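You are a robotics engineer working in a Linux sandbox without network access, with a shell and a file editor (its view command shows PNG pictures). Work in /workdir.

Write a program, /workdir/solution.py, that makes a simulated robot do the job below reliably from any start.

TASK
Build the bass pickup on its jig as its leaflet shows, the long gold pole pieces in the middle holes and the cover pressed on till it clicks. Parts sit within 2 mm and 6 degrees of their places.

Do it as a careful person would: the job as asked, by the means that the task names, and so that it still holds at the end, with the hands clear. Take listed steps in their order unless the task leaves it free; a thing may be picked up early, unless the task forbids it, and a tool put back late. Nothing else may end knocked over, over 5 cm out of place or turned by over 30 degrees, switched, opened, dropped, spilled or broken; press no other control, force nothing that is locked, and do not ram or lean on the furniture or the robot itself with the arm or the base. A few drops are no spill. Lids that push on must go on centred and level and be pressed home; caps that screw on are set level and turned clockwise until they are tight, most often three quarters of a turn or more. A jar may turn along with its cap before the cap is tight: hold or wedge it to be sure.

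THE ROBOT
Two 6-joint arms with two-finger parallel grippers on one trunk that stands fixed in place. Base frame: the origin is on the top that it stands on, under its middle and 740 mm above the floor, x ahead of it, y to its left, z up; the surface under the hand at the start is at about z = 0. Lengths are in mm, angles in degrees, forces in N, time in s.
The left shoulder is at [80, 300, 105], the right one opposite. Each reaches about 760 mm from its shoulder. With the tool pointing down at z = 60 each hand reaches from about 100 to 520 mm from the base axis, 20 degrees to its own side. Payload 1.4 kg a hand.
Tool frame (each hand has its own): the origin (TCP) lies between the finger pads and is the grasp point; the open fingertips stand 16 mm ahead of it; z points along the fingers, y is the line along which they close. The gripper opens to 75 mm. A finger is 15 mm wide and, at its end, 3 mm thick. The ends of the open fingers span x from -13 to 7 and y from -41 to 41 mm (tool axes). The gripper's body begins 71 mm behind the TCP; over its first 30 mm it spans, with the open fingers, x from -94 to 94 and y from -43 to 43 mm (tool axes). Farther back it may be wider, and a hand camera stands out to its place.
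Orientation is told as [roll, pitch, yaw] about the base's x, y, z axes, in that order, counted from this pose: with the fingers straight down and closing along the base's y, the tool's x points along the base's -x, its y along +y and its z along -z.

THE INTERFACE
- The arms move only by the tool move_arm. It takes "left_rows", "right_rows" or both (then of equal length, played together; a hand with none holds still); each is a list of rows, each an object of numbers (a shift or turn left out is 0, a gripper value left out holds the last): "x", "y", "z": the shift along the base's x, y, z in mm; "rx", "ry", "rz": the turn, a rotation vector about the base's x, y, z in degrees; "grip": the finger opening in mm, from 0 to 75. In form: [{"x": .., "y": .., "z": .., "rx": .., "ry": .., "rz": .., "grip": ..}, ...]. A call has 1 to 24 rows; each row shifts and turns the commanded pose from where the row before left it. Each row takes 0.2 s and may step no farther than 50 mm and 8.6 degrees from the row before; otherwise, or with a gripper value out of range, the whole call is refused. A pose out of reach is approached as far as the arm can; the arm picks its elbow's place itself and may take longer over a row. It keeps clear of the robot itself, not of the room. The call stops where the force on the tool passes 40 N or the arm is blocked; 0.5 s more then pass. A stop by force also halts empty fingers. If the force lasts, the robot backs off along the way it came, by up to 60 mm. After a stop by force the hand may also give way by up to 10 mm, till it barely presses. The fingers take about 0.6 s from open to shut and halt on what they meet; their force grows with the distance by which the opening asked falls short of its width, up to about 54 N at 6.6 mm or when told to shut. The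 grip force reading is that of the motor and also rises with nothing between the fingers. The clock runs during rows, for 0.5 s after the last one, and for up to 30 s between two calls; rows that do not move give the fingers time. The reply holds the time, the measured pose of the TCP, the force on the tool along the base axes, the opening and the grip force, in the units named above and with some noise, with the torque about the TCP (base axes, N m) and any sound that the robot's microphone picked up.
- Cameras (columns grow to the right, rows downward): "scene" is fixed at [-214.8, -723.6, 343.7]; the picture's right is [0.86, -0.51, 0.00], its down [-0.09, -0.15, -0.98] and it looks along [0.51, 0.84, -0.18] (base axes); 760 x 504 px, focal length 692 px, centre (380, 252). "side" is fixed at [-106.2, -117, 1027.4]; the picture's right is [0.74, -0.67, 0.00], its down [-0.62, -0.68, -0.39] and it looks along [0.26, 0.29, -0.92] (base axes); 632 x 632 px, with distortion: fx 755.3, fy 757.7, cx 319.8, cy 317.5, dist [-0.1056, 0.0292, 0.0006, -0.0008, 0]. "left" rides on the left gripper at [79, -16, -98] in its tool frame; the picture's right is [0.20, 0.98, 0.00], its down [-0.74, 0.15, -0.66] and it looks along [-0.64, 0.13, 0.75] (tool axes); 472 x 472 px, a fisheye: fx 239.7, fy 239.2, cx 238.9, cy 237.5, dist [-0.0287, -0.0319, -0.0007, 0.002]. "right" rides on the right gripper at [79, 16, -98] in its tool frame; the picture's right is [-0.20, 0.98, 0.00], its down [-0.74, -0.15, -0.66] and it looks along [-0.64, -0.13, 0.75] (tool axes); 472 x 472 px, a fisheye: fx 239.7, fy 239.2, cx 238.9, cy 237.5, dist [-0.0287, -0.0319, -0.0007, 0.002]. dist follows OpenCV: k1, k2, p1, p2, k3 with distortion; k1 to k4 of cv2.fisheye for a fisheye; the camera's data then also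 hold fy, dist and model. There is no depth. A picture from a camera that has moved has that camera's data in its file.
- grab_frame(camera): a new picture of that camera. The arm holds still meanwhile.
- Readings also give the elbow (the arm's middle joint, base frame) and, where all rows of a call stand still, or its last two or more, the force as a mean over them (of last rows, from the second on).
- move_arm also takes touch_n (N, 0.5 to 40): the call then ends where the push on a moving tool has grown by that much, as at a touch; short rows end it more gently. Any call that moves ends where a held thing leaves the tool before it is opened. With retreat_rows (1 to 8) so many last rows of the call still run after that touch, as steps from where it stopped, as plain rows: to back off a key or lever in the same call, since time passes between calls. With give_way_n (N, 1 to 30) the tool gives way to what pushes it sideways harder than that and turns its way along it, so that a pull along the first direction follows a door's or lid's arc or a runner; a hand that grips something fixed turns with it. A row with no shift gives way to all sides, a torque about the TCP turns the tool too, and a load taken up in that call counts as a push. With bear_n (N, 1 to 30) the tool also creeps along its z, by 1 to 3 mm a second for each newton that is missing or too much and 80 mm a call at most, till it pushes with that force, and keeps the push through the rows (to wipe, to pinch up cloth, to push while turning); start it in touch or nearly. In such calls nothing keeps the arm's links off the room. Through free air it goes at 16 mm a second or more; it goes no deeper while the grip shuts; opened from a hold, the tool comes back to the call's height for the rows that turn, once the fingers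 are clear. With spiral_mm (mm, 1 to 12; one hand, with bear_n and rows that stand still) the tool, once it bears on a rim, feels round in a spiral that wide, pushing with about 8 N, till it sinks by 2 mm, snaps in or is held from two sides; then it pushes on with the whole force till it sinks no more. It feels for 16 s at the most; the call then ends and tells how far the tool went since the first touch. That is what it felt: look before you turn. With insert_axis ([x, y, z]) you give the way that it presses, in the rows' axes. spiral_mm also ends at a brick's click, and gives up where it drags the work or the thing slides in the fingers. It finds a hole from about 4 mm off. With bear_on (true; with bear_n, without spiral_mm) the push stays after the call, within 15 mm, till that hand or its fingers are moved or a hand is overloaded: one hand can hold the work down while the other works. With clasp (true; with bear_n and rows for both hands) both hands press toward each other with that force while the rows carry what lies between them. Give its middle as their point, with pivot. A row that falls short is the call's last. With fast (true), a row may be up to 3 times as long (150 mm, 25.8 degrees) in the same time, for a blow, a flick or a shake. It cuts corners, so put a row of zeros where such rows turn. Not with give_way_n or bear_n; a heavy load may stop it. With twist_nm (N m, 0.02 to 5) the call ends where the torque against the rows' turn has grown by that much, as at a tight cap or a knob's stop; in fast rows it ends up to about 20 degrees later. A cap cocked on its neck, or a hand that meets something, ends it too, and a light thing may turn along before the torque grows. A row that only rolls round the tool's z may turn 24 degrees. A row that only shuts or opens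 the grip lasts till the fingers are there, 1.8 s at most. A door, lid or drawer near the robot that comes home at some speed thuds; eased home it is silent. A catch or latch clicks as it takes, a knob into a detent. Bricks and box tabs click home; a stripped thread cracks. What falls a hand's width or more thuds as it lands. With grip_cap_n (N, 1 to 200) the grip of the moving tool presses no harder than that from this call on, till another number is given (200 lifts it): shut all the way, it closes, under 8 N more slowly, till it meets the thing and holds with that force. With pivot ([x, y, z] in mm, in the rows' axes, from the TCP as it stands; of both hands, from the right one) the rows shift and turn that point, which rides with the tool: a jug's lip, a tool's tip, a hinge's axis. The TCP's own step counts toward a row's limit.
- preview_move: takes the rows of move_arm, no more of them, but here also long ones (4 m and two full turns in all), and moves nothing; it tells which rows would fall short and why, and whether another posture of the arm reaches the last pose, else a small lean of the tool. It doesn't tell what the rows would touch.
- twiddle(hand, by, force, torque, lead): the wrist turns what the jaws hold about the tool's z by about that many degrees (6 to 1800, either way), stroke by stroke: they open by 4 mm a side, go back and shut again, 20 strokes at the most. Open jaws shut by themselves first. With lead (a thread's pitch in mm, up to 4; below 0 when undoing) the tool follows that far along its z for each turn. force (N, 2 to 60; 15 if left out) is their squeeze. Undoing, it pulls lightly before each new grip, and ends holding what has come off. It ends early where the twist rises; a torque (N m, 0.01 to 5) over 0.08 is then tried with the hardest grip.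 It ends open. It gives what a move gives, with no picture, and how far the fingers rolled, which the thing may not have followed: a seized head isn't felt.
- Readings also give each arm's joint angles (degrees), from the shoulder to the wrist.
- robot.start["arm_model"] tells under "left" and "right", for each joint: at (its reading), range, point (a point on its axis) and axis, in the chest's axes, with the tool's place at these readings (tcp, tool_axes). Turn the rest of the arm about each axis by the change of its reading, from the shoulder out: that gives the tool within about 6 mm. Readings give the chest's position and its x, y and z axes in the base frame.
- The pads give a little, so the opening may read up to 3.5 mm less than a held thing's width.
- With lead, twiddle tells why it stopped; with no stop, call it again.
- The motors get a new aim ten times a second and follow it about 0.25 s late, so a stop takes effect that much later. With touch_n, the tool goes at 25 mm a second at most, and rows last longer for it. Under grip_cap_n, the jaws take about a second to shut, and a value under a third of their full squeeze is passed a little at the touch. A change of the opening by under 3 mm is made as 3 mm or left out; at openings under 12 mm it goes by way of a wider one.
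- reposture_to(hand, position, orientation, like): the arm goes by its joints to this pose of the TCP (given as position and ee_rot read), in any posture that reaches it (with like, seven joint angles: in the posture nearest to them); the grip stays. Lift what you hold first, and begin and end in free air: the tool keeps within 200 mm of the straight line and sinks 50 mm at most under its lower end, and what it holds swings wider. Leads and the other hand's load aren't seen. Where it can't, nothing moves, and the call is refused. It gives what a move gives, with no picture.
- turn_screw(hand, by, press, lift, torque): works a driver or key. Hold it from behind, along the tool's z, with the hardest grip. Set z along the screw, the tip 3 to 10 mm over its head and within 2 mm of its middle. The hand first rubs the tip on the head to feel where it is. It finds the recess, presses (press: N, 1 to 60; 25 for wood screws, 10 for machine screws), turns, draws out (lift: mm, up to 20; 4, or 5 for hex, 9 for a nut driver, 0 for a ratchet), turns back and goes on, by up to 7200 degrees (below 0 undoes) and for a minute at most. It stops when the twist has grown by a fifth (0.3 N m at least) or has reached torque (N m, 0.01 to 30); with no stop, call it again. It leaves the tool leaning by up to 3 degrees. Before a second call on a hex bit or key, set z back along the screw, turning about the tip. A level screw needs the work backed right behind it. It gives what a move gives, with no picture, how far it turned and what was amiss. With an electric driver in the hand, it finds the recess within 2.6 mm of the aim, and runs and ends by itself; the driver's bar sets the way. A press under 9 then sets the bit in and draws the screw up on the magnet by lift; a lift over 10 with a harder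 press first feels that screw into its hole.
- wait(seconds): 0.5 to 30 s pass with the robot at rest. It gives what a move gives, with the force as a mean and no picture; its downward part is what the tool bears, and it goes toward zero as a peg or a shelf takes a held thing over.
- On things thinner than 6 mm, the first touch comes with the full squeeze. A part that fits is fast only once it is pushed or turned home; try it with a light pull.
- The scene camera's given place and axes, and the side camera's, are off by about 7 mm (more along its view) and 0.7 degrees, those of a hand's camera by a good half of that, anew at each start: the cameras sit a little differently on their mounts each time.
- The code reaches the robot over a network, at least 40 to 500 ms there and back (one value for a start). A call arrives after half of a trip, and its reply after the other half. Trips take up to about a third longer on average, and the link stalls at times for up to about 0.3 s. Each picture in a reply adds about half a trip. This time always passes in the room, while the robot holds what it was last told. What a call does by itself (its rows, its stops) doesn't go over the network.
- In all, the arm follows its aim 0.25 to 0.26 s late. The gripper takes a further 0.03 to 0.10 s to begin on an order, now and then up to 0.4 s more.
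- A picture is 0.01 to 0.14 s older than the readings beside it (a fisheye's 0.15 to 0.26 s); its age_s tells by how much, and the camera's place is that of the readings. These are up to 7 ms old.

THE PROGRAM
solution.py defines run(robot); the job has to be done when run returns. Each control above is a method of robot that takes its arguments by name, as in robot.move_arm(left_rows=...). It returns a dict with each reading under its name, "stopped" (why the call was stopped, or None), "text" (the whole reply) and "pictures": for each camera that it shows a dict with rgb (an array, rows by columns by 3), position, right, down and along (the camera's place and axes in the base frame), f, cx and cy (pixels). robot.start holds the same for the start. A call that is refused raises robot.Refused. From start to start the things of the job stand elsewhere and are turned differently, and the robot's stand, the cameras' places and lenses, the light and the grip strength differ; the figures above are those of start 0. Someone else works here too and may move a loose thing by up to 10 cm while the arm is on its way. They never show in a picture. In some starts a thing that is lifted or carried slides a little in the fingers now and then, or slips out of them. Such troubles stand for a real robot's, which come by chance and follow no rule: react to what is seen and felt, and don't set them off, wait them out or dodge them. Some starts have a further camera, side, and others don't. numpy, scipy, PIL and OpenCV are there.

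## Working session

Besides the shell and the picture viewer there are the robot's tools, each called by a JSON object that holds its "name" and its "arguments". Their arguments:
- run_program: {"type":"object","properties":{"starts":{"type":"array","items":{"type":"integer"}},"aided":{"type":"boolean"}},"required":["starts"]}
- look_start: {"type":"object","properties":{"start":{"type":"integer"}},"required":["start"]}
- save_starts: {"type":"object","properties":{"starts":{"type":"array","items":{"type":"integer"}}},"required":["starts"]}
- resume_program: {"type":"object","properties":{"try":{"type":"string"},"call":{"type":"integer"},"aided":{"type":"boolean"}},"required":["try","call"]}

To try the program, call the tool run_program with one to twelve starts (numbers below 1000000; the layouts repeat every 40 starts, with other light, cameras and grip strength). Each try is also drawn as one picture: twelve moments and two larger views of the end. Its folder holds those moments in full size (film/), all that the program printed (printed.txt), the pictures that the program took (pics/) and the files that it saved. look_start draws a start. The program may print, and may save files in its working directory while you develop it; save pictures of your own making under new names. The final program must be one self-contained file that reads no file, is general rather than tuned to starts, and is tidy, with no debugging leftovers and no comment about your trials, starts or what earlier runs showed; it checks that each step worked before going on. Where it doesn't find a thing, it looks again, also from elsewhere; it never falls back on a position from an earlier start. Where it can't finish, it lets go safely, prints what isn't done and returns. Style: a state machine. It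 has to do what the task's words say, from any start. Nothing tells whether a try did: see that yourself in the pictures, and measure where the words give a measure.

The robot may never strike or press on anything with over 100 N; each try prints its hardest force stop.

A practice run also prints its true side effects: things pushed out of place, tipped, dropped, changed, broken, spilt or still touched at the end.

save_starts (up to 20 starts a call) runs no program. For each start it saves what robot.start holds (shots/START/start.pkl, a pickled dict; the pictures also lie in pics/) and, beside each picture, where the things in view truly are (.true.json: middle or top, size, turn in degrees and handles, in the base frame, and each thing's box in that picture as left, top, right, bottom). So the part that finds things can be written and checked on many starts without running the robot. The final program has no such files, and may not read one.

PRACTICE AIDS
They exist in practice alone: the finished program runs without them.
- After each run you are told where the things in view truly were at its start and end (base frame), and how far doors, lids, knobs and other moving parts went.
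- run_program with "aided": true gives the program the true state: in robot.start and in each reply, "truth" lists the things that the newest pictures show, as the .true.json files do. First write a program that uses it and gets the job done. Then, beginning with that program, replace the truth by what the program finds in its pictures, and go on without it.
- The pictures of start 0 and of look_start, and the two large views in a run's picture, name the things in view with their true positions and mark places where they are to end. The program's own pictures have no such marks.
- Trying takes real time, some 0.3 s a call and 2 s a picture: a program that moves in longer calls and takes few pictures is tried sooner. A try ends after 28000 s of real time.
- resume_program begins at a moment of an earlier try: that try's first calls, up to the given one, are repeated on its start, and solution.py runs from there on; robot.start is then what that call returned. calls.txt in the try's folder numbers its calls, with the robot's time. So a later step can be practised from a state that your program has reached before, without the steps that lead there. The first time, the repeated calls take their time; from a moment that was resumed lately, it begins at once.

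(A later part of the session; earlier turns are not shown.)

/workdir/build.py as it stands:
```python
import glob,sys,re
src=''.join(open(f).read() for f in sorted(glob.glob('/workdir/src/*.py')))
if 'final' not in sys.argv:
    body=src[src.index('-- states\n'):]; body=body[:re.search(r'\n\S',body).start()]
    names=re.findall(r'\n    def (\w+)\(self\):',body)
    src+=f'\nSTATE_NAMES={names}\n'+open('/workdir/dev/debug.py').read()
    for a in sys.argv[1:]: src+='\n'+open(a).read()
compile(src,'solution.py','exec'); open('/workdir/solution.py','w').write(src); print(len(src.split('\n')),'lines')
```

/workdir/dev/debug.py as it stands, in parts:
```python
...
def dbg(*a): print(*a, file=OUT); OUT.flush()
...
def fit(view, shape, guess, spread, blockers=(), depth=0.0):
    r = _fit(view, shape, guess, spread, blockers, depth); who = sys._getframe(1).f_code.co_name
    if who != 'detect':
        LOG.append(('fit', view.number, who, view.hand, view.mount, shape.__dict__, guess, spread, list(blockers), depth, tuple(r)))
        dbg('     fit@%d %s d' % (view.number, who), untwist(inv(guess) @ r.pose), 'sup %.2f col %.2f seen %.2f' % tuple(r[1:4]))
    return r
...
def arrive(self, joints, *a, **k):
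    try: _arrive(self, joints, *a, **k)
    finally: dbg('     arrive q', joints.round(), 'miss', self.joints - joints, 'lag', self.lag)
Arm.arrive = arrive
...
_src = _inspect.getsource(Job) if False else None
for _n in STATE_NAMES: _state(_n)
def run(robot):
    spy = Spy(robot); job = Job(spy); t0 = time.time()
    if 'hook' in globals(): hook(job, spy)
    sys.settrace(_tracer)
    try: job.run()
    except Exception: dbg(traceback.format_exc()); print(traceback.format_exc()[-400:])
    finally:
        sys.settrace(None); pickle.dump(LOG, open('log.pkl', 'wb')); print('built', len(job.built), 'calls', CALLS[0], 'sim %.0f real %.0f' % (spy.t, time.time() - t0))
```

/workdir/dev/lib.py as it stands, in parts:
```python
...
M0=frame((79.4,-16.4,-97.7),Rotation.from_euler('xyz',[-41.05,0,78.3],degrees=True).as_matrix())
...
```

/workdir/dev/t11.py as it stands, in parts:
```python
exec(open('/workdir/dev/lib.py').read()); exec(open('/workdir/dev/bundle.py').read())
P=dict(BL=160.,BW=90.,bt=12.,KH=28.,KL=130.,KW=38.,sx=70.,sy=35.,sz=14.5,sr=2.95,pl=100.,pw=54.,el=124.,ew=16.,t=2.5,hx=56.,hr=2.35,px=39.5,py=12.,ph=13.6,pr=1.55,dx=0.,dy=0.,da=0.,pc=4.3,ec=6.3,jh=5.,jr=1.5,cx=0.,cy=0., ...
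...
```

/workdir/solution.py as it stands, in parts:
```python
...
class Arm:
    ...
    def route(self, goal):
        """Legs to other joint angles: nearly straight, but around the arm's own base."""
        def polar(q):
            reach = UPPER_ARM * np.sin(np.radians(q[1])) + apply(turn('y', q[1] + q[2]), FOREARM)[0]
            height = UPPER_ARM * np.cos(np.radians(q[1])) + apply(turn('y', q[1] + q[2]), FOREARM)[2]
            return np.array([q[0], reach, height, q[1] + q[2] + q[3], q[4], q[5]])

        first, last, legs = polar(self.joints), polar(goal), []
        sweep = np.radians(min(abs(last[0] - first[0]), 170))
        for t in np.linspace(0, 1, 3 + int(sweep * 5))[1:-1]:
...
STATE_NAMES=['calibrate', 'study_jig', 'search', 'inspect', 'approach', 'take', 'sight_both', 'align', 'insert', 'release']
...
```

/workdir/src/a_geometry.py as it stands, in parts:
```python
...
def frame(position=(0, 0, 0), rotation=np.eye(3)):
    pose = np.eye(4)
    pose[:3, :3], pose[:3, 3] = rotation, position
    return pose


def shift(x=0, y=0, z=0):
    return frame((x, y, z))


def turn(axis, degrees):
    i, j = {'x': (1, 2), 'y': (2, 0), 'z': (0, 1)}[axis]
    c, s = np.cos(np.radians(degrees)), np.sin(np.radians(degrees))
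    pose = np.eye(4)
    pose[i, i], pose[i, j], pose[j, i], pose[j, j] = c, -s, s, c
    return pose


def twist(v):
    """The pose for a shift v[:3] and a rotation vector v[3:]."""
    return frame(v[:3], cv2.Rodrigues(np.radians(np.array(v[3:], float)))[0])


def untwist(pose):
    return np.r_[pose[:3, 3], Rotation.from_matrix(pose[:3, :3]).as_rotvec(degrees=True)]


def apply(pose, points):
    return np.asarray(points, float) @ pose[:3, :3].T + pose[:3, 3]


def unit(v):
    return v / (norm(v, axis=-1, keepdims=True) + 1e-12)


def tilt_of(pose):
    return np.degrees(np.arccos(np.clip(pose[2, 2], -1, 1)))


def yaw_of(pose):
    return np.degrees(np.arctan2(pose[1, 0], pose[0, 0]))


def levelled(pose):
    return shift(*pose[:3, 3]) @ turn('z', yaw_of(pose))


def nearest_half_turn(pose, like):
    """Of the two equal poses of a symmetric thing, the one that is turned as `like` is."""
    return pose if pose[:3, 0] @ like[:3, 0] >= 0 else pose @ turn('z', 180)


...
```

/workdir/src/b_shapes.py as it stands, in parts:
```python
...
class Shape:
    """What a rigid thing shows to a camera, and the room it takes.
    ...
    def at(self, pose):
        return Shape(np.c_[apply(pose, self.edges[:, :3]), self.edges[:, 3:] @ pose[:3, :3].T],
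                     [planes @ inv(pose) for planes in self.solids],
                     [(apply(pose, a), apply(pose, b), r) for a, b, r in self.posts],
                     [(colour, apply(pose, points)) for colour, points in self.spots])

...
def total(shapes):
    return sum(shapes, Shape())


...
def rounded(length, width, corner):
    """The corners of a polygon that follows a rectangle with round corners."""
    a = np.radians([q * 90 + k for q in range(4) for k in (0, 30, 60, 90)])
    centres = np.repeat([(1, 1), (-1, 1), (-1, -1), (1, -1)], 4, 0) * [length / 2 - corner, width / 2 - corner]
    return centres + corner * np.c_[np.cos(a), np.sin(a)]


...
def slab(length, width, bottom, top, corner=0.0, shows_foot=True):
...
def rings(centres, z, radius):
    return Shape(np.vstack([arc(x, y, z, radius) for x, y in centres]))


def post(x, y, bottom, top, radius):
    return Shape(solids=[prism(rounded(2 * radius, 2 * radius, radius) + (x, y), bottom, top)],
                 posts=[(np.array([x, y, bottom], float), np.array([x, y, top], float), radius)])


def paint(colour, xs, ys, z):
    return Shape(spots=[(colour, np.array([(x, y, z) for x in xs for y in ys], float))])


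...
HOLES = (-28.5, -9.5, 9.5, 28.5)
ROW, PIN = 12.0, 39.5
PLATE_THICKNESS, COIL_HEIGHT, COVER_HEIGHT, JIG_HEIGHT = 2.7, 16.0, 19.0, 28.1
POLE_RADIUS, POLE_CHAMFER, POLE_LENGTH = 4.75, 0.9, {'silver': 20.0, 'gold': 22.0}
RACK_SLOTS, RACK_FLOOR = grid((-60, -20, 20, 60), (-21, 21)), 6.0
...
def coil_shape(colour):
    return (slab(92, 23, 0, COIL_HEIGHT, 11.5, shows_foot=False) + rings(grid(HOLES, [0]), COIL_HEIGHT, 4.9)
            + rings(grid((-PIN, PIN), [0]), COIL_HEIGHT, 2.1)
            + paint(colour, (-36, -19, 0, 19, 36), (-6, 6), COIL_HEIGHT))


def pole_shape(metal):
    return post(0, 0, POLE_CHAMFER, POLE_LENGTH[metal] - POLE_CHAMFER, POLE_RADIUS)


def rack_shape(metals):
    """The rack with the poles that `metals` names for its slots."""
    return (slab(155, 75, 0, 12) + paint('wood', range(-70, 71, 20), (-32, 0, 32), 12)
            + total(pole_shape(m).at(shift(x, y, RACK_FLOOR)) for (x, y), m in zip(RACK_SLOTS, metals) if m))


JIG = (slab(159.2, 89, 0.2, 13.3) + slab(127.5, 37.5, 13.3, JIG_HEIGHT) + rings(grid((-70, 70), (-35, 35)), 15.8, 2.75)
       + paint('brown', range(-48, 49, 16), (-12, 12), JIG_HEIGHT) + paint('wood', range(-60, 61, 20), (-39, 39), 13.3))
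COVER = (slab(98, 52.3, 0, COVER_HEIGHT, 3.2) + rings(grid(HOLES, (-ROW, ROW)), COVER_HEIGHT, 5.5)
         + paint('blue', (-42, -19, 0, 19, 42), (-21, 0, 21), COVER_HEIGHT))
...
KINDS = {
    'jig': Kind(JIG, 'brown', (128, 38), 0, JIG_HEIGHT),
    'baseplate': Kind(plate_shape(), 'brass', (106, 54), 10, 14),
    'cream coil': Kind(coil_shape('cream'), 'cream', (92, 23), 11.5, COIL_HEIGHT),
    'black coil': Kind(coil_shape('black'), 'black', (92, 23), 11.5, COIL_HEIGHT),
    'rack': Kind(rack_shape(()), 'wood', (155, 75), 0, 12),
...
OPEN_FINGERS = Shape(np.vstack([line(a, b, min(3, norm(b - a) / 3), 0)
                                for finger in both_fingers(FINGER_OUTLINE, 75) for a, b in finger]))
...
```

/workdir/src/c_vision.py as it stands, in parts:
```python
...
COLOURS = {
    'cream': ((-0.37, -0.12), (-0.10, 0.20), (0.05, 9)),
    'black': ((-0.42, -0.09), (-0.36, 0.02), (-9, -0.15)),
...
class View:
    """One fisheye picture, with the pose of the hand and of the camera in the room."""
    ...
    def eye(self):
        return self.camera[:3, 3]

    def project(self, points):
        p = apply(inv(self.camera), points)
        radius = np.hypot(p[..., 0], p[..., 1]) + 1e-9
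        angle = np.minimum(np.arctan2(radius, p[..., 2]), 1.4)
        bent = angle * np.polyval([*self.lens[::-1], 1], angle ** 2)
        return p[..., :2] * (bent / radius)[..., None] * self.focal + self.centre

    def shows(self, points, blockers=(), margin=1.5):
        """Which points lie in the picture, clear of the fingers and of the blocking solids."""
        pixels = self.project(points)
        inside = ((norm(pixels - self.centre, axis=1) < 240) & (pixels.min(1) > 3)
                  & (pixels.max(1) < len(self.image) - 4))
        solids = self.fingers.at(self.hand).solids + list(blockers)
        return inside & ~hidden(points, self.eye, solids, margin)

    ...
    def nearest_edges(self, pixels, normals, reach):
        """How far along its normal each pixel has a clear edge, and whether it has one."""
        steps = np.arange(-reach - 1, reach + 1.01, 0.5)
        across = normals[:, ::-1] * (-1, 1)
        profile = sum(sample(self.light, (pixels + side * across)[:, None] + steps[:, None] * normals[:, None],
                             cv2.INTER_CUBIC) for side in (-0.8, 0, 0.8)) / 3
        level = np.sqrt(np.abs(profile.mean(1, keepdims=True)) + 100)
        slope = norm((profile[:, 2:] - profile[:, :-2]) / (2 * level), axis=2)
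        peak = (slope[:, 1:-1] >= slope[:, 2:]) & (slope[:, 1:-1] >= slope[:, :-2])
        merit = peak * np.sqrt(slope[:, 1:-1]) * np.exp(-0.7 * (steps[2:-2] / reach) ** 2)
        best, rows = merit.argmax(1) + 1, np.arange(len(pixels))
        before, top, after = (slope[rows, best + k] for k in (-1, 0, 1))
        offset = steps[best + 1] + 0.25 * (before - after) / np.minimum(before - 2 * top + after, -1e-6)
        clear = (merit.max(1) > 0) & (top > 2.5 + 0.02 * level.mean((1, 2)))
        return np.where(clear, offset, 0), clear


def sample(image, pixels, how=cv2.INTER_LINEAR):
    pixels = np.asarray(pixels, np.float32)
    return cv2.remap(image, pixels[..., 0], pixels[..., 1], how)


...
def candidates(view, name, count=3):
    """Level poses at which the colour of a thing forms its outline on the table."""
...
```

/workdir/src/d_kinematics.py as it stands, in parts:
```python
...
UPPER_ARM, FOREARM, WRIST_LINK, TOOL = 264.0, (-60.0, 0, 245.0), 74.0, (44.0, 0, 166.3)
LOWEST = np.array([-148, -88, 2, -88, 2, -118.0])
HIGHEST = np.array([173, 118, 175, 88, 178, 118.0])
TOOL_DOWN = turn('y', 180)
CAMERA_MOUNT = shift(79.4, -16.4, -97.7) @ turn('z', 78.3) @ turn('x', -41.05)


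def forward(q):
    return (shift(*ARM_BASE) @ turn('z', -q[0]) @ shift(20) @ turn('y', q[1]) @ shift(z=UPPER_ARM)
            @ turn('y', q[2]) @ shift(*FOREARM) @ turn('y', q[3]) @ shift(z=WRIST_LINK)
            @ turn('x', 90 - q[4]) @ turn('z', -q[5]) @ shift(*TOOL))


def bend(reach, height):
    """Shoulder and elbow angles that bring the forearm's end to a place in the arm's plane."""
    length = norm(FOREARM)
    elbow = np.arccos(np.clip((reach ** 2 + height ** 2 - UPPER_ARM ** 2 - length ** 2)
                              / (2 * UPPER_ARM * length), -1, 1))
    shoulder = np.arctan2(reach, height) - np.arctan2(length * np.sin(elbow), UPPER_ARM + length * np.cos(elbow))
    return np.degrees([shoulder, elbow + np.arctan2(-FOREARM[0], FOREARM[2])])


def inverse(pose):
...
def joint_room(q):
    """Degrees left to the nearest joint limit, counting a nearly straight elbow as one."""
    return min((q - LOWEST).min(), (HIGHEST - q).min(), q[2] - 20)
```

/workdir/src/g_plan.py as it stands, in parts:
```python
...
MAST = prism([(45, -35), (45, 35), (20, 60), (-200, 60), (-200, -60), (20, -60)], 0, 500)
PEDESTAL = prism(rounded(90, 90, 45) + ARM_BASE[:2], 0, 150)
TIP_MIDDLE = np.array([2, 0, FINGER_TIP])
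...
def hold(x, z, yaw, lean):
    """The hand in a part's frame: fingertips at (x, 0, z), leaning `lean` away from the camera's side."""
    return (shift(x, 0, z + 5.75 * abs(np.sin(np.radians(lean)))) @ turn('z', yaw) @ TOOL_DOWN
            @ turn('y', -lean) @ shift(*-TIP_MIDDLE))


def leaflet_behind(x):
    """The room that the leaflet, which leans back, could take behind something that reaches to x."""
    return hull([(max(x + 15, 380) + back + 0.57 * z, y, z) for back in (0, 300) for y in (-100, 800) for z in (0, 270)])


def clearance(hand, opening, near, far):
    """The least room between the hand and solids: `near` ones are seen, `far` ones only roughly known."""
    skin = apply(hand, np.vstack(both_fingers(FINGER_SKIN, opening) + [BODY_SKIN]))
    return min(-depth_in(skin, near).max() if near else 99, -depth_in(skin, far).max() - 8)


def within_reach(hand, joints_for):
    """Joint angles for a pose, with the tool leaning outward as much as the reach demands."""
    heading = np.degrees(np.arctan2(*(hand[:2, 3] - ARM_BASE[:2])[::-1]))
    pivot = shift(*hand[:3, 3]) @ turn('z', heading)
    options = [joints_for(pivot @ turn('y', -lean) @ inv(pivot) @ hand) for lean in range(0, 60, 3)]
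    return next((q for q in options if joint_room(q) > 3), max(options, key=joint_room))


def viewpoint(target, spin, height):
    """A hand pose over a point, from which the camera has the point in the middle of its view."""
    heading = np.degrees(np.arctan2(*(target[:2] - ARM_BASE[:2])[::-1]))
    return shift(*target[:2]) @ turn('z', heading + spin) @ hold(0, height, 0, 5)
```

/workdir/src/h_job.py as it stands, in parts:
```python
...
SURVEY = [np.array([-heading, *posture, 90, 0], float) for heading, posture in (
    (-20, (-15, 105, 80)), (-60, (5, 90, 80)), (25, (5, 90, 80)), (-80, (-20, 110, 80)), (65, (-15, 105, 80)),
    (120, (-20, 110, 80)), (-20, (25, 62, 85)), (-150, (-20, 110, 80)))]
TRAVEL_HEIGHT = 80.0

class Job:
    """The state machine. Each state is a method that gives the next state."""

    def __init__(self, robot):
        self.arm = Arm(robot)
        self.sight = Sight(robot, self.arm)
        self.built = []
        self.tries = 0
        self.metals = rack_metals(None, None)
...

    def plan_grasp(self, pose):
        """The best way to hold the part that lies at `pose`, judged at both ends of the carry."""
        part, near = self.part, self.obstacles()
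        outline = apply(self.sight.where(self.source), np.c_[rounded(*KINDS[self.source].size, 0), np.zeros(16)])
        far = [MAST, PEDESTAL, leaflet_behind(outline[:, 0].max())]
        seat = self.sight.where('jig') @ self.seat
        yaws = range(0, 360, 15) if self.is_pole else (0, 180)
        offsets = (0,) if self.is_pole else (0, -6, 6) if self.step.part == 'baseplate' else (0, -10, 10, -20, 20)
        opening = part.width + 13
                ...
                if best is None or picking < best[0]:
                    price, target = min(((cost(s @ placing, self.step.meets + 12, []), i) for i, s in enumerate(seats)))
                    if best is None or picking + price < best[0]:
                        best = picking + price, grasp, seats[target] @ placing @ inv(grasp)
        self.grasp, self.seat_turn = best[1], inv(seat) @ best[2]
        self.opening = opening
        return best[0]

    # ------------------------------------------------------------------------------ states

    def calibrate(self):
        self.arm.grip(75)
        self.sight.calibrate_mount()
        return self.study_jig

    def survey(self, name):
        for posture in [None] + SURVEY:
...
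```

View /workdir/pics/a.png

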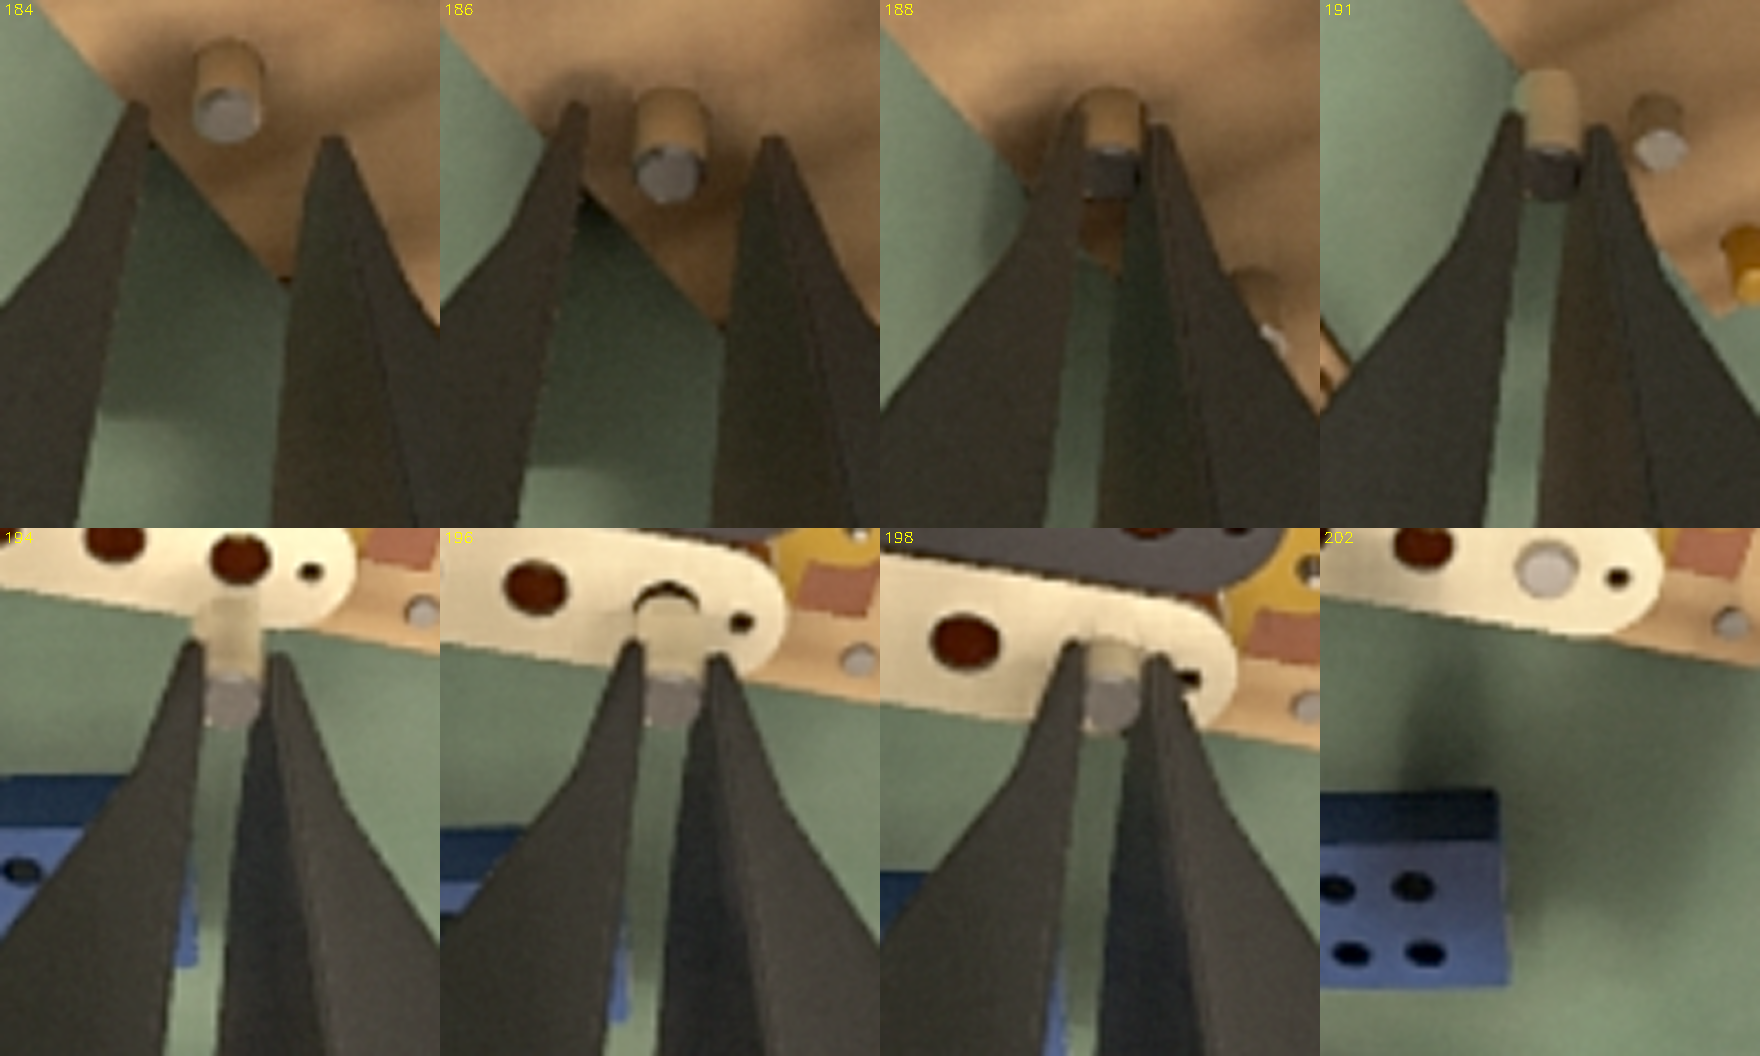

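```bash
cd /workdir && cat > src/e_arm.py <<'EOF'
# ------------------------------------------------------------------------------------ arm


class Blocked(Exception):
    """A move ended early."""


class Arm:
    """The left arm, driven by its joints.

    Each joint trails its command by its friction. Fine moves therefore always arrive at a steady
    pace from the side on which a descent runs, and add the lag that earlier arrivals showed.
    """

    WAY = np.array([1, 1, 1, -1, 1, 1.0])
    LIFTING = np.array([0, 1, 1, 1, 0, 0], bool)

    def __init__(self, robot):
        self.robot, self.clicks = robot, 0
        self.read(robot.start)
        self.command, self.bias, self.arrivals = self.joints, np.zeros(6), 0

    def read(self, reply):
        turned = Rotation.from_euler('xyz', reply['left_ee_rot'], degrees=True).as_matrix()
        self.joints = inverse(frame(reply['left_position'], turned) @ TOOL_DOWN)
        self.opening = max(0.0, reply['left_grip_width'])

    def friction(self, joints):
        return self.WAY * (0.4, 0.1 + 0.004 * polar(joints)[1], 1.0, 1.2, 1.17, 0.8)

    def command_for(self, joints):
        return joints + self.friction(joints) + self.bias

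    def send(self, rows, **options):
        reply = self.robot.move_arm(left_rows=rows, **options)
        self.read(reply)
        self.clicks += reply['text'].lower().count('click')
        if reply['stopped'] or options:
            self.command, self.arrivals = self.joints, 0
        if reply['stopped'] and not options:
            raise Blocked(reply['stopped'])

    def follow(self, legs, rest=1, grip=None):
        """Runs the command through legs, each a set of joint angles and the longest step toward it."""
        rows, start = [], self.command
        for goal, step in legs:
            goal = np.clip(goal, LOWEST + 0.3, HIGHEST - 0.3)
            marks = [forward(start + t * (goal - start)) for t in np.linspace(0, 1, 6)]
            sizes = np.array([norm(untwist(inv(a) @ b).reshape(2, 3), axis=1) for a, b in zip(marks, marks[1:])])
            count = max(1, int(np.ceil(5 * (sizes / (step, 7.5)).max())))
            poses = [forward(start + t * (goal - start)) for t in np.linspace(0, 1, count + 1)]
            for a, b in zip(poses, poses[1:]):
                change = np.r_[(b - a)[:3, 3], untwist(b @ inv(a))[3:]]
                rows.append(dict(zip(('x', 'y', 'z', 'rx', 'ry', 'rz'), change.tolist())))
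            start = goal
        rows += [{'x': 0} for _ in range(rest)]
        if grip is not None:
            rows[0]['grip'] = float(grip)
        for first in range(0, len(rows), 24):
            self.send(rows[first:first + 24])
        self.command = start

    def grip(self, opening):
        self.send([{'grip': float(opening)}, {'x': 0}])

    def arrive(self, joints, via=(), grip=None):
        """Comes to rest at these joint angles, from a little above, ready to descend."""
        goal = self.command_for(joints)
        back = goal - 2 * self.friction(joints) - 0.9 * self.WAY
        self.follow([*via, (back, 16), (back, 16), (goal, 4)], rest=2, grip=grip)
        self.arrivals = 1 if via else self.arrivals + 1
        self.bias += (self.command - self.command_for(self.joints)) / min(max(1, self.arrivals - 1), 3)

    def descend(self, change, step=3.0):
        """Goes on from an arrival by a change of the joints, without turning any of them back."""
        self.follow([(self.command + change, step)], rest=2)

    def ascend(self, change, step):
        """Rises by a change of the joints, first taking up the slack of those that lift."""
        start = np.where(self.LIFTING, self.joints - self.friction(self.joints) + self.bias, self.command)
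        self.follow([(start, 15), (start + change, step)])

    def bear(self, force, **options):
        """Pushes straight down with a force."""
        self.send([{'x': 0}] * 12, bear_n=force, insert_axis=[0, 0, -1], **options)

    def route(self, goal):
        """Legs to other joint angles: nearly straight, but around the arm's own base."""
        first, last, legs = polar(self.joints), polar(goal), []
        sweep = np.radians(np.clip(abs(last[0] - first[0]), 1, 170))
        for t in np.linspace(0, 1, 3 + int(sweep * 5))[1:-1]:
            base, reach, height, pitch, roll, spin = first + t * (last - first)
            chord = np.sin(sweep) / (np.sin((1 - t) * sweep) / first[1] + np.sin(t * sweep) / last[1])
            shoulder, elbow = bend(max(chord, min(reach, 165)), height)
            legs.append((np.array([base, shoulder, elbow, min(pitch - shoulder - elbow, 86), roll, spin]), 40))
        return legs


EOF
python - <<'EOF'
p='src/d_kinematics.py'; s=open(p).read()
s=s.replace('''def bend(reach''','''def polar(q):
    """The joints with the forearm's reach and height and the tool's pitch in place of joints 2 to 4."""
    reach, _, height = apply(turn('y', q[1]) @ shift(z=UPPER_ARM) @ turn('y', q[2]), FOREARM)
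    return np.array([q[0], reach, height, q[1] + q[2] + q[3], q[4], q[5]])


def bend(reach''')
s=s.replace("CAMERA_MOUNT = shift(79.4, -16.4, -97.7) @ turn('z', 78.3) @ turn('x', -41.05)\n","")
open(p,'w').write(s)
p='src/c_vision.py'; s=open(p).read()
s=s.replace("top > 2.5 + 0.02 * level","top > 1.5 + 0.026 * level")
s=s.replace("(-0.10, 0.20), (0.05, 9))","(-0.10, 0.20), (-0.1, 9))")
open(p,'w').write(s)
p='src/b_shapes.py'; s=open(p).read()
s=s.replace("11.5, shows_foot=False) + rings","11.5, shows_foot=colour == 'black') + rings")
s=s.replace('''    return post(0, 0, POLE_CHAMFER, POLE_LENGTH[metal] - POLE_CHAMFER, POLE_RADIUS)
''','''    top = POLE_LENGTH[metal]
    return post(0, 0, POLE_CHAMFER, top - POLE_CHAMFER, POLE_RADIUS) + rings([(0, 0)], top - 0.3, 4.3)
''')
s=s.replace('''    return (slab(155, 75, 0, 12) + paint('wood', range(-70, 71, 20), (-32, 0, 32), 12)
            + total(pole_shape(m).at(shift(x, y, RACK_FLOOR)) for (x, y), m in zip(RACK_SLOTS, metals) if m))''',
'''    return (slab(155, 75, 0, 12) + paint('wood', range(-70, 71, 20), (-32, 0, 32), 12)
            + total(pole_shape(metal).at(shift(x, y, RACK_FLOOR)) if metal else rings([(x, y)], 12, 5.2)
                    for (x, y), metal in zip(RACK_SLOTS, metals)))''')
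open(p,'w').write(s)
EOF
cat > src/f_sight.py <<'EOF'
# ----------------------------------------------------------------------------- perception

Memory = namedtuple('Memory', 'joints from_hand merit')


def lies_flat(pose):
    return abs(pose[2, 3]) < 7 and tilt_of(pose) < 4.5


def on_table(pose):
    return shift(z=-pose[2, 3]) @ levelled(pose)


def gilding(view, rack):
    """How golden the pole in each slot of the rack looks; NaN where the slot is out of sight."""
    result = []
    for x, y in RACK_SLOTS:
        points = apply(rack, [(x, y, z) for z in (15, 19, 23, 26)])
        tones = sample(view.tone, view.project(points)[None])[0]
        result.append(tones[:, 1].mean() if view.shows(points).all() else np.nan)
    return np.array(result)


class Sight:
    """Takes pictures, remembers where things were seen, and learns the arm's errors from them.

    A Kalman filter holds the offsets of the six joints and the jig's place (x, y, yaw). It is
    fed by things that lie flat on the table and by the jig, which is screwed down.
    """

    def __init__(self, robot, arm):
        self.robot, self.arm = robot, arm
        self.mount, self.table_tone, self.seen, self.mistaken = None, None, {}, []
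        self.state = np.zeros(9)
        self.doubt = np.diag(np.square([0.01, 0.7, 0.7, 3, 3, 3, 300, 300, 90]))

    def hand_at(self, joints):
        return forward(joints + self.state[:6])

    def joints_for(self, hand):
        return inverse(hand) - self.state[:6]

    @property
    def hand(self):
        return self.hand_at(self.arm.joints)

    def as_seen(self, name):
        return self.hand_at(self.seen[name].joints) @ self.seen[name].from_hand

    def where(self, name):
        if name == 'jig':
            return shift(*self.state[6:8]) @ turn('z', self.state[8])
        pose = self.as_seen(name)
        return on_table(pose) if lies_flat(pose) else pose

    def look(self):
        picture = self.robot.grab_frame(camera='left')['pictures']['left']
        if self.mount is None:
            axes = Rotation.from_matrix(np.array([picture['right'], picture['down'], picture['along']]).T)
            self.mount = inv(forward(self.arm.joints)) @ frame(picture['position'], axes.as_matrix())
        view = View(picture, self.arm.joints, self.hand, self.mount, self.arm.opening, self.table_tone)
        self.table_tone = view.table_tone
        return view

    def calibrate_mount(self):
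        """Finds where the camera truly sits on the hand, from the outline of the open fingers."""
        view = self.look()
        view.fingers = Shape()
        found = fit(view, OPEN_FINGERS, view.hand, (4, 3.5, 5, 0.3, 0.3, 0.3))
        if found.support > 0.75:
            self.mount = inv(found.pose) @ view.camera
        return found.support > 0.75

    def learn(self, view, found, is_jig):
        """Corrects the joint offsets, and the view with them, by a thing that stands on the table."""
        from_hand, rows = inv(view.hand) @ found.pose, [0, 1, 2, 3, 4, 5] if is_jig else [2, 3, 4]

        def mismatch(state):
            pose = forward(view.joints + state[:6]) @ from_hand
            ideal = shift(*state[6:8]) @ turn('z', state[8]) if is_jig else on_table(pose)
            return untwist(inv(nearest_half_turn(ideal, pose)) @ pose)[rows]

        self.doubt += np.diag(np.square([0.02, 0.08, 0.08, 0.15, 0.1, 0.1, 0, 0, 0]))
        noise = (4 * found.doubt + np.diag(np.square([1.5, 1.5, 0.7, 0.3, 0.3, 0.4])))[np.ix_(rows, rows)]
        error = mismatch(self.state)
        rates = np.array([mismatch(self.state + step) - error for step in 0.01 * np.eye(9)]).T / 0.01
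        surprise = inv(rates @ self.doubt @ rates.T + noise)
        if error @ surprise @ error < 40:
            gain = self.doubt @ rates.T @ surprise
            self.state -= gain @ error
            self.doubt -= gain @ rates @ self.doubt
        view.hand = self.hand_at(view.joints)

    def note(self, name, view, found):
        """Remembers a sighting and learns from it; gives its pose in the corrected view."""
        if name in self.seen:
            found = found._replace(pose=nearest_half_turn(found.pose, self.where(name)))
        elif name == 'jig':
            found = found._replace(pose=nearest_half_turn(found.pose, turn('z', -90)))
            self.state[6:] = *found.pose[:2, 3], yaw_of(found.pose)
        self.seen[name] = Memory(view.joints, inv(view.hand) @ found.pose, self.merit(view, found))
        if name == 'jig' or (lies_flat(found.pose) and self.seen[name].merit > 0.45):
            self.learn(view, found, name == 'jig')
        return self.as_seen(name)

    def forget(self, name):
        self.mistaken.append((name, self.where(name)[:2, 3]))
        del self.seen[name]

    @staticmethod
    def merit(view, found):
        return found.support - norm(found.pose[:3, 3] - view.eye) / 1000

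    def detect(self, view, name, shape):
        """Searches a whole picture for a thing; the best sighting that could be it, or None."""
        lean, sightings = 1.5 + np.sqrt(self.doubt[3, 3] + self.doubt[4, 4]), []
        for guess in candidates(view, name):
            depth = norm(guess[:3, 3] - view.eye) ** 2 / view.eye[2] * np.radians(lean) / 2
            if name in self.seen:
                guess = nearest_half_turn(guess, self.where(name))
            if name == 'baseplate':
                starts = [guess @ shift(z=11.5) @ turn(axis, angle)
                          for axis, angle in (('x', 0), ('x', 20), ('x', -20), ('y', 14), ('y', -14))]
                sightings += [fit(view, shape, start, (5, 4, 2, 7, 6, 5), depth=depth + 15) for start in starts]
            else:
                sightings.append(fit(view, shape, guess, (5, 5, 2, lean, lean, 5), depth=depth))
        return max((s for s in sightings if self.plausible(view, name, s, lean)), key=lambda s: s.quality, default=None)

    def plausible(self, view, name, found, lean):
        place = found.pose[:3, 3]
        distance = norm(place - view.eye)
        height = place[2] - (np.clip(place[2], 0, 35) if name == 'baseplate' else 0)
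        if name != 'jig' and 'jig' in self.seen and norm(place[:2] - self.state[6:8]) < 45:
            return False
        if self.merit(view, found) < 0.55 and any(name == n and norm(place[:2] - p) < 35 for n, p in self.mistaken):
            return False
        return (found.quality > 0.62 and found.colour > 0.55 and distance < 420
                and abs(height) < 4 + 1.5 * distance * np.radians(lean)
                and tilt_of(found.pose) < 3 * lean + (32 if name == 'baseplate' else 4))

    def scan(self, view, shapes):
        """Looks for things in a picture and notes those that it shows better than before."""
        for name, shape in shapes.items():
            found = self.detect(view, name, shape)
            if found and name in self.seen:
                elsewhere = norm((found.pose - self.where(name))[:2, 3]) > 45
                if self.merit(view, found) < self.seen[name].merit - (0 if elsewhere else 0.15):
                    continue
                if elsewhere:
                    del self.seen[name]
            if found:
                self.note(name, view, found)


EOF
python - <<'EOF'
p='/workdir/src/h_job.py'; s=open(p).read()
head=s[:s.index('class Job:')]
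plan=s[s.index("    def plan_grasp"):s.index("    # ------------------------------------------------------------------------------ states")]
open('/workdir/dev/plan_old.txt','w').write(plan)
body='''SETBACKS = 9


class Job:
    """The state machine. Each state is a method that gives the next state."""

    def __init__(self, robot):
        self.arm = Arm(robot)
        self.sight = Sight(robot, self.arm)
        self.built = []          # poses of the fitted parts in the jig's frame
        self.metals = ()         # what stands in each slot of the rack
        self.slot = None         # the slot of the pole in work
        self.grasp = None        # the planned hand in the part's frame
        self.seat_turn = None    # the planned turn of the part on its seat
        self.held = None         # the part in the hand's frame, while it is held
        self.drop = None         # the way down from an aligned pose
        self.setbacks = 0
        self.trouble = None

    def run(self):
        state = self.calibrate
        while state:
            try:
                state = state()
            except Blocked as stop:
                state = None if state == self.give_up else self.retry(self.recover, f'the arm was stopped ({stop})')

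    def retry(self, state, trouble):
        self.setbacks, self.trouble = self.setbacks + 1, trouble
        return state if self.setbacks <= SETBACKS else self.give_up

    # ------------------------------------------------------------------ what the job knows

    @property
    def step(self):
        return STEPS[len(self.built)]

    @property
    def part(self):
        return PARTS[self.step.part]

    @property
    def is_pole(self):
        return self.step.part.endswith('pole')

    @property
    def source(self):
        return 'rack' if self.is_pole else self.step.part

    @property
    def loose(self):
        """The shapes of the things that are still to be fetched, by name."""
        names = {'rack' if step.part.endswith('pole') else step.part for step in STEPS[len(self.built):]}
        return {name: rack_shape(self.metals) if name == 'rack' else KINDS[name].shape for name in KINDS if name in names}

    @property
    def in_source(self):
        return shift(*RACK_SLOTS[self.slot], RACK_FLOOR) if self.is_pole else np.eye(4)

    @property
    def seat(self):
        """This step's seat in the jig's frame."""
        return self.step.seat if self.step.base is None else self.built[self.step.base] @ self.step.seat

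    def fitted(self, first=0):
        return total(PARTS[step.part].shape.at(pose) for step, pose in zip(STEPS[first:], self.built[first:]))

    def ends(self, seat, pose):
        """Where the part's two ends stand from their places."""
        points = np.array([(side * self.part.length / 2, 0, 0) for side in (-1, 1)])
        return apply(inv(nearest_half_turn(seat, pose)) @ pose, points) - points

    # ------------------------------------------------------------------------------ seeing

    def sight_jig(self, view, blockers=Shape()):
        """The jig's pose in a picture; also follows the part that takes the next one."""
        found = fit(view, JIG + self.fitted(), self.sight.where('jig'), (4, 4, 3, 1, 1, 1.5), blockers.solids)
        if found.support < 0.55:
            return None
        before, jig, base = view.hand, self.sight.note('jig', view, found), self.step.base
        if base is not None:
            blockers = blockers.at(view.hand @ inv(before)) + self.fitted(base + 1).at(jig)
            found = fit(view, PARTS[STEPS[base].part].shape, jig @ self.built[base],
                        (0.4, 0.4, 0.02, 0.02, 0.02, 0.4), blockers.solids)
            if found.support > 0.6 and found.seen > 0.35:
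                self.built[base] = inv(jig) @ found.pose
        return jig

    def sight_source(self, view, spread):
        """The pose of the part where it lies or stands, or None if it isn't there."""
        found = fit(view, self.loose[self.source], self.sight.as_seen(self.source), spread)
        return self.sight.note(self.source, view, found) @ self.in_source if found.support > 0.5 else None

    def holds_part(self):
        return abs(self.arm.opening - self.part.width + 1.3) < 4

    def sight_held(self, view):
        """Follows the part in the fingers; tells whether the picture shows it."""
        if self.is_pole:
            found = fit(view, self.part.shape, view.hand @ self.held, (0.5, 0.1, 0.8, 0.1, 0.7, 0.01))
            if found.support > 0.5:
                self.held = inv(view.hand) @ found.pose
            return True
        for spread in ((1, 0.6, 1, 1, 1.5, 0.7), (5, 1, 4, 2, 6, 1.5)):
            found = fit(view, self.part.shape, view.hand @ self.held, spread)
            if found.support > 0.6:
                break
        if found.support > 0.45:
            self.held = inv(view.hand) @ found.pose
        return found.support > 0.45

    def sight_seat(self):
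        """Looks at the held part and its seat; gives the seat's pose, or None."""
        view = self.sight.look()
        if not self.holds_part() or not self.sight_held(view):
            return None
        jig = self.sight_jig(view, self.part.shape.at(view.hand @ self.held))
        return None if jig is None else jig @ self.seat @ self.seat_turn

    # ------------------------------------------------------------------------------- moves

    def joints_for(self, hand):
        return within_reach(hand, self.sight.joints_for)

    def change_for(self, way):
        """The change of the joints that shifts the hand."""
        return self.joints_for(shift(*way) @ self.sight.hand) - self.arm.joints

    def rise(self, height, step=15):
        """Lifts the fingertips straight up to a height, if they are lower."""
        missing = height - apply(self.sight.hand, TIP_MIDDLE)[2]
        if missing > 7:
            self.arm.ascend(self.change_for((0, 0, missing)), step)

    def travel(self, joints, grip=None):
        self.rise(TRAVEL_HEIGHT)
        hand = self.sight.hand_at(joints)
        missing = TRAVEL_HEIGHT - apply(hand, TIP_MIDDLE)[2]
        above = self.joints_for(shift(z=missing) @ hand) if missing > 0 else joints
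        self.arm.arrive(joints, self.arm.route(above) + [(above, 40)], grip)

    def look_at(self, pose, spin=0, height=90):
        self.travel(self.joints_for(viewpoint(pose[:3, 3], spin, height)), 75)
        return self.sight.look()

    def survey(self, name):
        """Looks around till a thing has been seen."""
        for posture in SURVEY:
            if name in self.sight.seen:
                break
            self.travel(posture, 75)
            self.sight.scan(self.sight.look(), self.loose if self.built else {'jig': JIG, **self.loose})
        return name in self.sight.seen

    def plan_grasp(self, pose):
        """Chooses how to hold the part that lies at `pose`, judged at both ends of the carry."""
        part, jig = self.part, self.sight.where('jig')
        near = (JIG + self.fitted()).at(jig).solids
        for name, shape in self.loose.items():
            if name != self.source and name in self.sight.seen:
                near += shape.at(self.sight.where(name)).solids
        outline = apply(self.sight.where(self.source), np.c_[rounded(*KINDS[self.source].size, 0), np.zeros(16)])
        far = [MAST, PEDESTAL, leaflet_behind(outline[:, 0].max())]
        seats = [turn('z', yaw) for yaw in range(0, 360, 90 if self.is_pole else 180)]

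        def cost(hand, rise, near):
            joints = self.sight.joints_for(hand)
            room = min(joint_room(joints), joint_room(self.sight.joints_for(shift(z=rise) @ hand)))
            gap = clearance(hand, part.width + 13, near, far)
            return (30 * max(0, 4 - room) + 0.1 * max(0, 12 - room) + 3 * max(0, 3 - gap) + 0.1 * max(0, 12 - gap)
                    + abs(joints[5]) / 100)

        plans = []
        for offset, lean in itertools.product(part.offsets, range(-20, 36, 5)):
            for yaw in range(0, 360, 15 if self.is_pole else 180):
                grasp = hold(offset, part.tips, yaw, lean)
                picking = cost(pose @ grasp, part.top - part.tips + 10, near) + abs(offset) / 8 + abs(lean) / 10
                for seat in seats:
                    if not plans or picking < min(plans, key=lambda plan: plan[0])[0]:
                        seat = seat @ turn('z', -yaw)
                        plans.append((picking + cost(jig @ self.seat @ seat @ grasp, self.step.meets + 12, []), grasp, seat))
        best = min(plans, key=lambda plan: plan[0])
        _, self.grasp, self.seat_turn = best

    # ------------------------------------------------------------------------------ states

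    def calibrate(self):
        """Learns how the camera sits on the hand."""
        self.arm.grip(75)
        for posture in SURVEY:
            if self.sight.calibrate_mount():
                return self.study_jig
            self.travel(posture)
        return self.retry(self.calibrate, 'the fingers were not made out in the picture')

    def study_jig(self):
        """Finds the jig and views it from three sides, which brings out the joints' offsets."""
        self.sight.scan(self.sight.look(), {'jig': JIG, **self.loose})
        if not self.survey('jig'):
            return self.retry(self.study_jig, 'the jig was not found')
        for spin in (-60, 0, 60):
            self.sight.scan(self.look_at(self.sight.where('jig'), spin), {'jig': JIG, **self.loose})
        return self.search

    def search(self):
        return self.inspect if self.survey(self.source) else self.retry(self.search, f'the {self.source} was not found')

    def inspect(self):
        """Looks at the part from close above, where it was last seen, and plans the grasp."""
        for spin in (0, 70):
            view = self.look_at(self.sight.where(self.source), spin)
            found = self.sight.detect(view, self.source, self.loose[self.source])
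            if found and (not self.is_pole or self.choose_pole(view, self.sight.note('rack', view, found))):
                self.sight.note(self.source, view, found._replace(pose=self.sight.as_seen('rack')) if self.is_pole else found)
                self.sight.scan(view, {name: shape for name, shape in self.loose.items() if name != self.source})
                self.plan_grasp(self.sight.where(self.source) @ self.in_source)
                return self.approach
        self.sight.forget(self.source)
        return self.retry(self.search, f'the {self.source} was not where it had been seen')

    def approach(self):
        """Steers the open fingers to just above their grasp."""
        rise = self.part.top - self.part.tips + 7
        pose = self.sight.where(self.source) @ self.in_source
        self.travel(self.joints_for(shift(z=12) @ pose @ shift(z=rise) @ self.grasp), self.part.width + 13)
        for attempt in range(6):
            pose = self.sight_source(self.sight.look(), (4, 4, 3, 1.5, 1.5, 2))
            if pose is None:
                break
            goal = pose @ shift(z=rise) @ self.grasp
            error = untwist(inv(self.sight.hand) @ goal)
            if (np.abs(error) < np.array([1.5, 1.2, 2.5, 1.5, 2, 1.5]) * (1 + attempt / 8)).all():
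                self.drop = -pose[:3, 2] * (apply(inv(pose), self.sight.hand[:3, 3])[2] - self.grasp[2, 3])
                return self.take
            self.arm.arrive(self.sight.joints_for(goal))
        return self.retry(self.inspect, f'the fingers did not get over the {self.step.part}')

    def take(self):
        """Lowers the fingers, shuts them on the part and lifts it."""
        self.arm.descend(self.change_for(self.drop + unit(self.drop) * (2.5 if self.step.part == 'baseplate' else 0)))
        self.arm.grip(0)
        if not self.holds_part():
            self.arm.grip(self.part.width + 13)
            return self.retry(self.inspect, f'the fingers missed the {self.step.part}')
        pose = self.sight_source(self.sight.look(), (1.5, 1.5, 1.5, 0.5, 0.5, 1))
        self.held = inv(self.grasp) if pose is None else inv(self.sight.hand) @ pose
        if self.is_pole:
            self.metals[self.slot] = None
            self.held = centred(self.held)
        self.arm.ascend(self.change_for((0, 0, 15)), 4)
        return self.align

    def align(self):
        """Steers the held part to just above its seat."""
        hover = shift(z=self.step.meets + 3.5)
        self.rise(TRAVEL_HEIGHT)
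        if not self.holds_part() or not self.sight_held(self.sight.look()):
            return self.retry(self.recover, f'the {self.step.part} was not seen in the fingers')
        seat = self.sight.where('jig') @ self.seat @ self.seat_turn
        self.travel(self.joints_for(shift(z=8) @ seat @ hover @ inv(self.held)))
        for attempt in range(9):
            seat = self.sight_seat()
            if seat is None:
                break
            pose = self.sight.hand @ self.held
            ends = self.ends(seat @ hover, pose)
            error = np.r_[ends.ravel(), tilt_of(inv(seat) @ pose)]
            if (norm(ends[:, :2], axis=1).max() < 0.5 + 0.12 * attempt and np.abs(ends[:, 2]).max() < 2.5
                    and error[-1] < 1.2 + 0.15 * attempt):
                self.drop = -seat[:3, 2] * (hover[2, 3] + ends[:, 2].mean() - (self.step.release or -2))
                return self.insert
            self.arm.arrive(self.sight.joints_for(seat @ hover @ inv(self.held)))
        return self.retry(self.recover, f'the {self.step.part} did not get over its seat')

    def insert(self):
        """Lowers the part onto its seat, feeling for the way in if it stands on a rim."""
        self.arm.descend(self.change_for(self.drop), 2.5)
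        for feel in (True, False):
            seat = self.sight_seat()
            if seat is None:
                break
            error = self.ends(seat, self.sight.hand @ self.held).ravel()
            if error[2::3].max() < self.step.engaged:
                return self.release
            if feel:
                self.arm.bear(8, spiral_mm=3)
        return self.retry(self.recover, f'the {self.step.part} did not go in')

    def release(self):
        if self.step.part == 'cover':
            self.arm.bear(25)
            self.sight_seat()
        self.arm.grip(self.part.width + 9)
        self.held = None
        self.rise(TRAVEL_HEIGHT - 5, 10)
        self.arm.grip(75)
        return self.check

    def check(self):
        """Makes sure that the part is down on its seat."""
        view = self.sight.look()
        jig = self.sight_jig(view, self.part.shape.at(self.sight.where('jig') @ self.seat))
        if jig is None:
            self.look_at(self.sight.where('jig'), 40 * (self.setbacks % 3 - 1))
            return self.retry(self.check, 'the jig was not made out')
        spread = (0.15, 0.15, 2, 0.2, 0.2, 0.01) if self.is_pole else (0.7, 0.7, 2, 1.5, 1.5, 1)
        blockers = self.fitted(1).at(jig).solids if self.step.part == 'black coil' else ()
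        found = fit(view, self.part.shape, jig @ self.seat, spread, blockers)
        error = untwist(inv(jig @ self.seat) @ found.pose)
        self.built.append(self.seat @ (np.eye(4) if self.is_pole else twist(error * (1, 1, 0, 0, 0, 1))))
        self.setbacks = 0
        return self.search if len(self.built) < len(STEPS) else self.finish

    def recover(self):
        """Goes on after a setback: with the part if the fingers hold it, else from its search."""
        self.rise(TRAVEL_HEIGHT, 8)
        if self.held is not None and self.holds_part():
            return self.align
        self.held = None
        return self.give_up

    def finish(self):
        self.rise(150)

    def give_up(self):
        print(f'Stopped because {self.trouble}.')
        print('Not done:', ', '.join(step.part for step in STEPS[len(self.built):]))

    def choose_pole(self, view, rack):
        if not self.metals:
            level = gilding(view, rack)
            ranked = np.sort(level)
            if not ranked[4] - ranked[3] > 0.12:
                return False
            self.metals = ['gold' if value > ranked[3] else 'silver' for value in level]
        self.slot = self.metals.index(self.step.part.split()[0])
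        return True


def run(robot):
    Job(robot).run()
'''
open(p,'w').write(head.rstrip('\n')+'\n'+body)
p='/workdir/src/g_plan.py'; s=open(p).read()
a=s.index("Part = "); b=s.index("MAST =")
s=s[:a]+'''# A part's length between its pins and its width; the heights of the fingertips and of its top
# over its foot; where along it the fingers may take it.
Part = namedtuple('Part', 'shape length width tips top offsets')
PARTS = {
    'baseplate': Part(KINDS['baseplate'].shape, 112, 54, -0.3, PLATE_THICKNESS, (0, -6, 6)),
    'cream coil': Part(KINDS['cream coil'].shape, 79, 23, 8.5, COIL_HEIGHT, (0, -10, 10, -20, 20)),
    'black coil': Part(KINDS['black coil'].shape, 79, 23, 9.5, COIL_HEIGHT, (0, -10, 10, -20, 20)),
    'silver pole': Part(pole_shape('silver'), 0, 9.5, 12.5, POLE_LENGTH['silver'], (0,)),
    'gold pole': Part(pole_shape('gold'), 0, 9.5, 14.5, POLE_LENGTH['gold'], (0,)),
    'cover': Part(COVER, 90, 52, 9, COVER_HEIGHT, (0, -10, 10)),
}

# A part's seat on an earlier step's part (or the jig); the heights above the seat at which it
# first meets something, under which it is surely guided, and to which the hand brings it.
Step = namedtuple('Step', 'part base seat meets engaged release')
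STEPS = ([Step('baseplate', None, shift(z=JIG_HEIGHT), 6.5, 2.5, 0),
          Step('cream coil', 0, shift(0, ROW, PLATE_THICKNESS), 12, 7, 0),
          Step('black coil', 0, shift(0, -ROW, PLATE_THICKNESS), 12, 9, 6)]
         + [Step('silver pole', coil, shift(x), 16, 11, 5) for coil in (1, 2) for x in (HOLES[0], HOLES[3])]
         + [Step('gold pole', coil, shift(x), 16, 11, 5) for coil in (1, 2) for x in (HOLES[1], HOLES[2])]
         + [Step('cover', 0, shift(z=PLATE_THICKNESS), 17, 3.5, 0)])

'''+s[b:]
s=s.replace('''def leaflet_behind''','''def centred(held):
    """A pole's pose in the hand, squared up between the flat pads, with its y along theirs."""
    axis = unit(held[:3, 2] * (1, 0, 1))
    return frame(held[:3, 3] * (1, 0, 1), np.array([np.cross((0, 1, 0), axis), (0, 1, 0), axis]).T)


def leaflet_behind''')
open(p,'w').write(s)
p='/workdir/src/h_job.py'; s=open(p).read()
s=s.replace('''                grasp = hold(offset, part.tips, yaw, lean)
''','''                grasp = hold(offset, part.tips, yaw, lean)
''').replace('''                        seat = seat @ turn('z', -yaw)
                        plans.append((picking + cost(jig @ self.seat @ seat @ grasp, self.step.meets + 12, []), grasp, seat))''',
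'''                        placed = jig @ self.seat @ seat @ (hold(0, part.tips, 0, lean) if self.is_pole else grasp)
                        plans.append((picking + cost(placed, self.step.meets + 12, []), grasp, seat))''')
open(p,'w').write(s)
p='/workdir/dev/debug.py'; s=open(p).read()
s=s.replace(", 'lag', self.lag",", 'bias', self.bias")
s=s.replace("for _n in STATE_NAMES","_retry = Job.retry\ndef retry(self, state, trouble):\n    dbg('RETRY', len(self.built), trouble); RET.append('%d:%s' % (len(self.built), trouble[4:60])); return _retry(self, state, trouble)\nJob.retry = retry; RET = []\nfor _n in STATE_NAMES")
s=s.replace("(spy.t, time.time() - t0))","(spy.t, time.time() - t0), 'clicks', job.arm.clicks, RET[:6])")
open(p,'w').write(s)
p='/workdir/dev/lib.py'; s=open(p).read()
open(p,'w').write(s+"\nCAMERA_MOUNT=M0\n")
EOF
python build.py
```

```text
1301 lines
```

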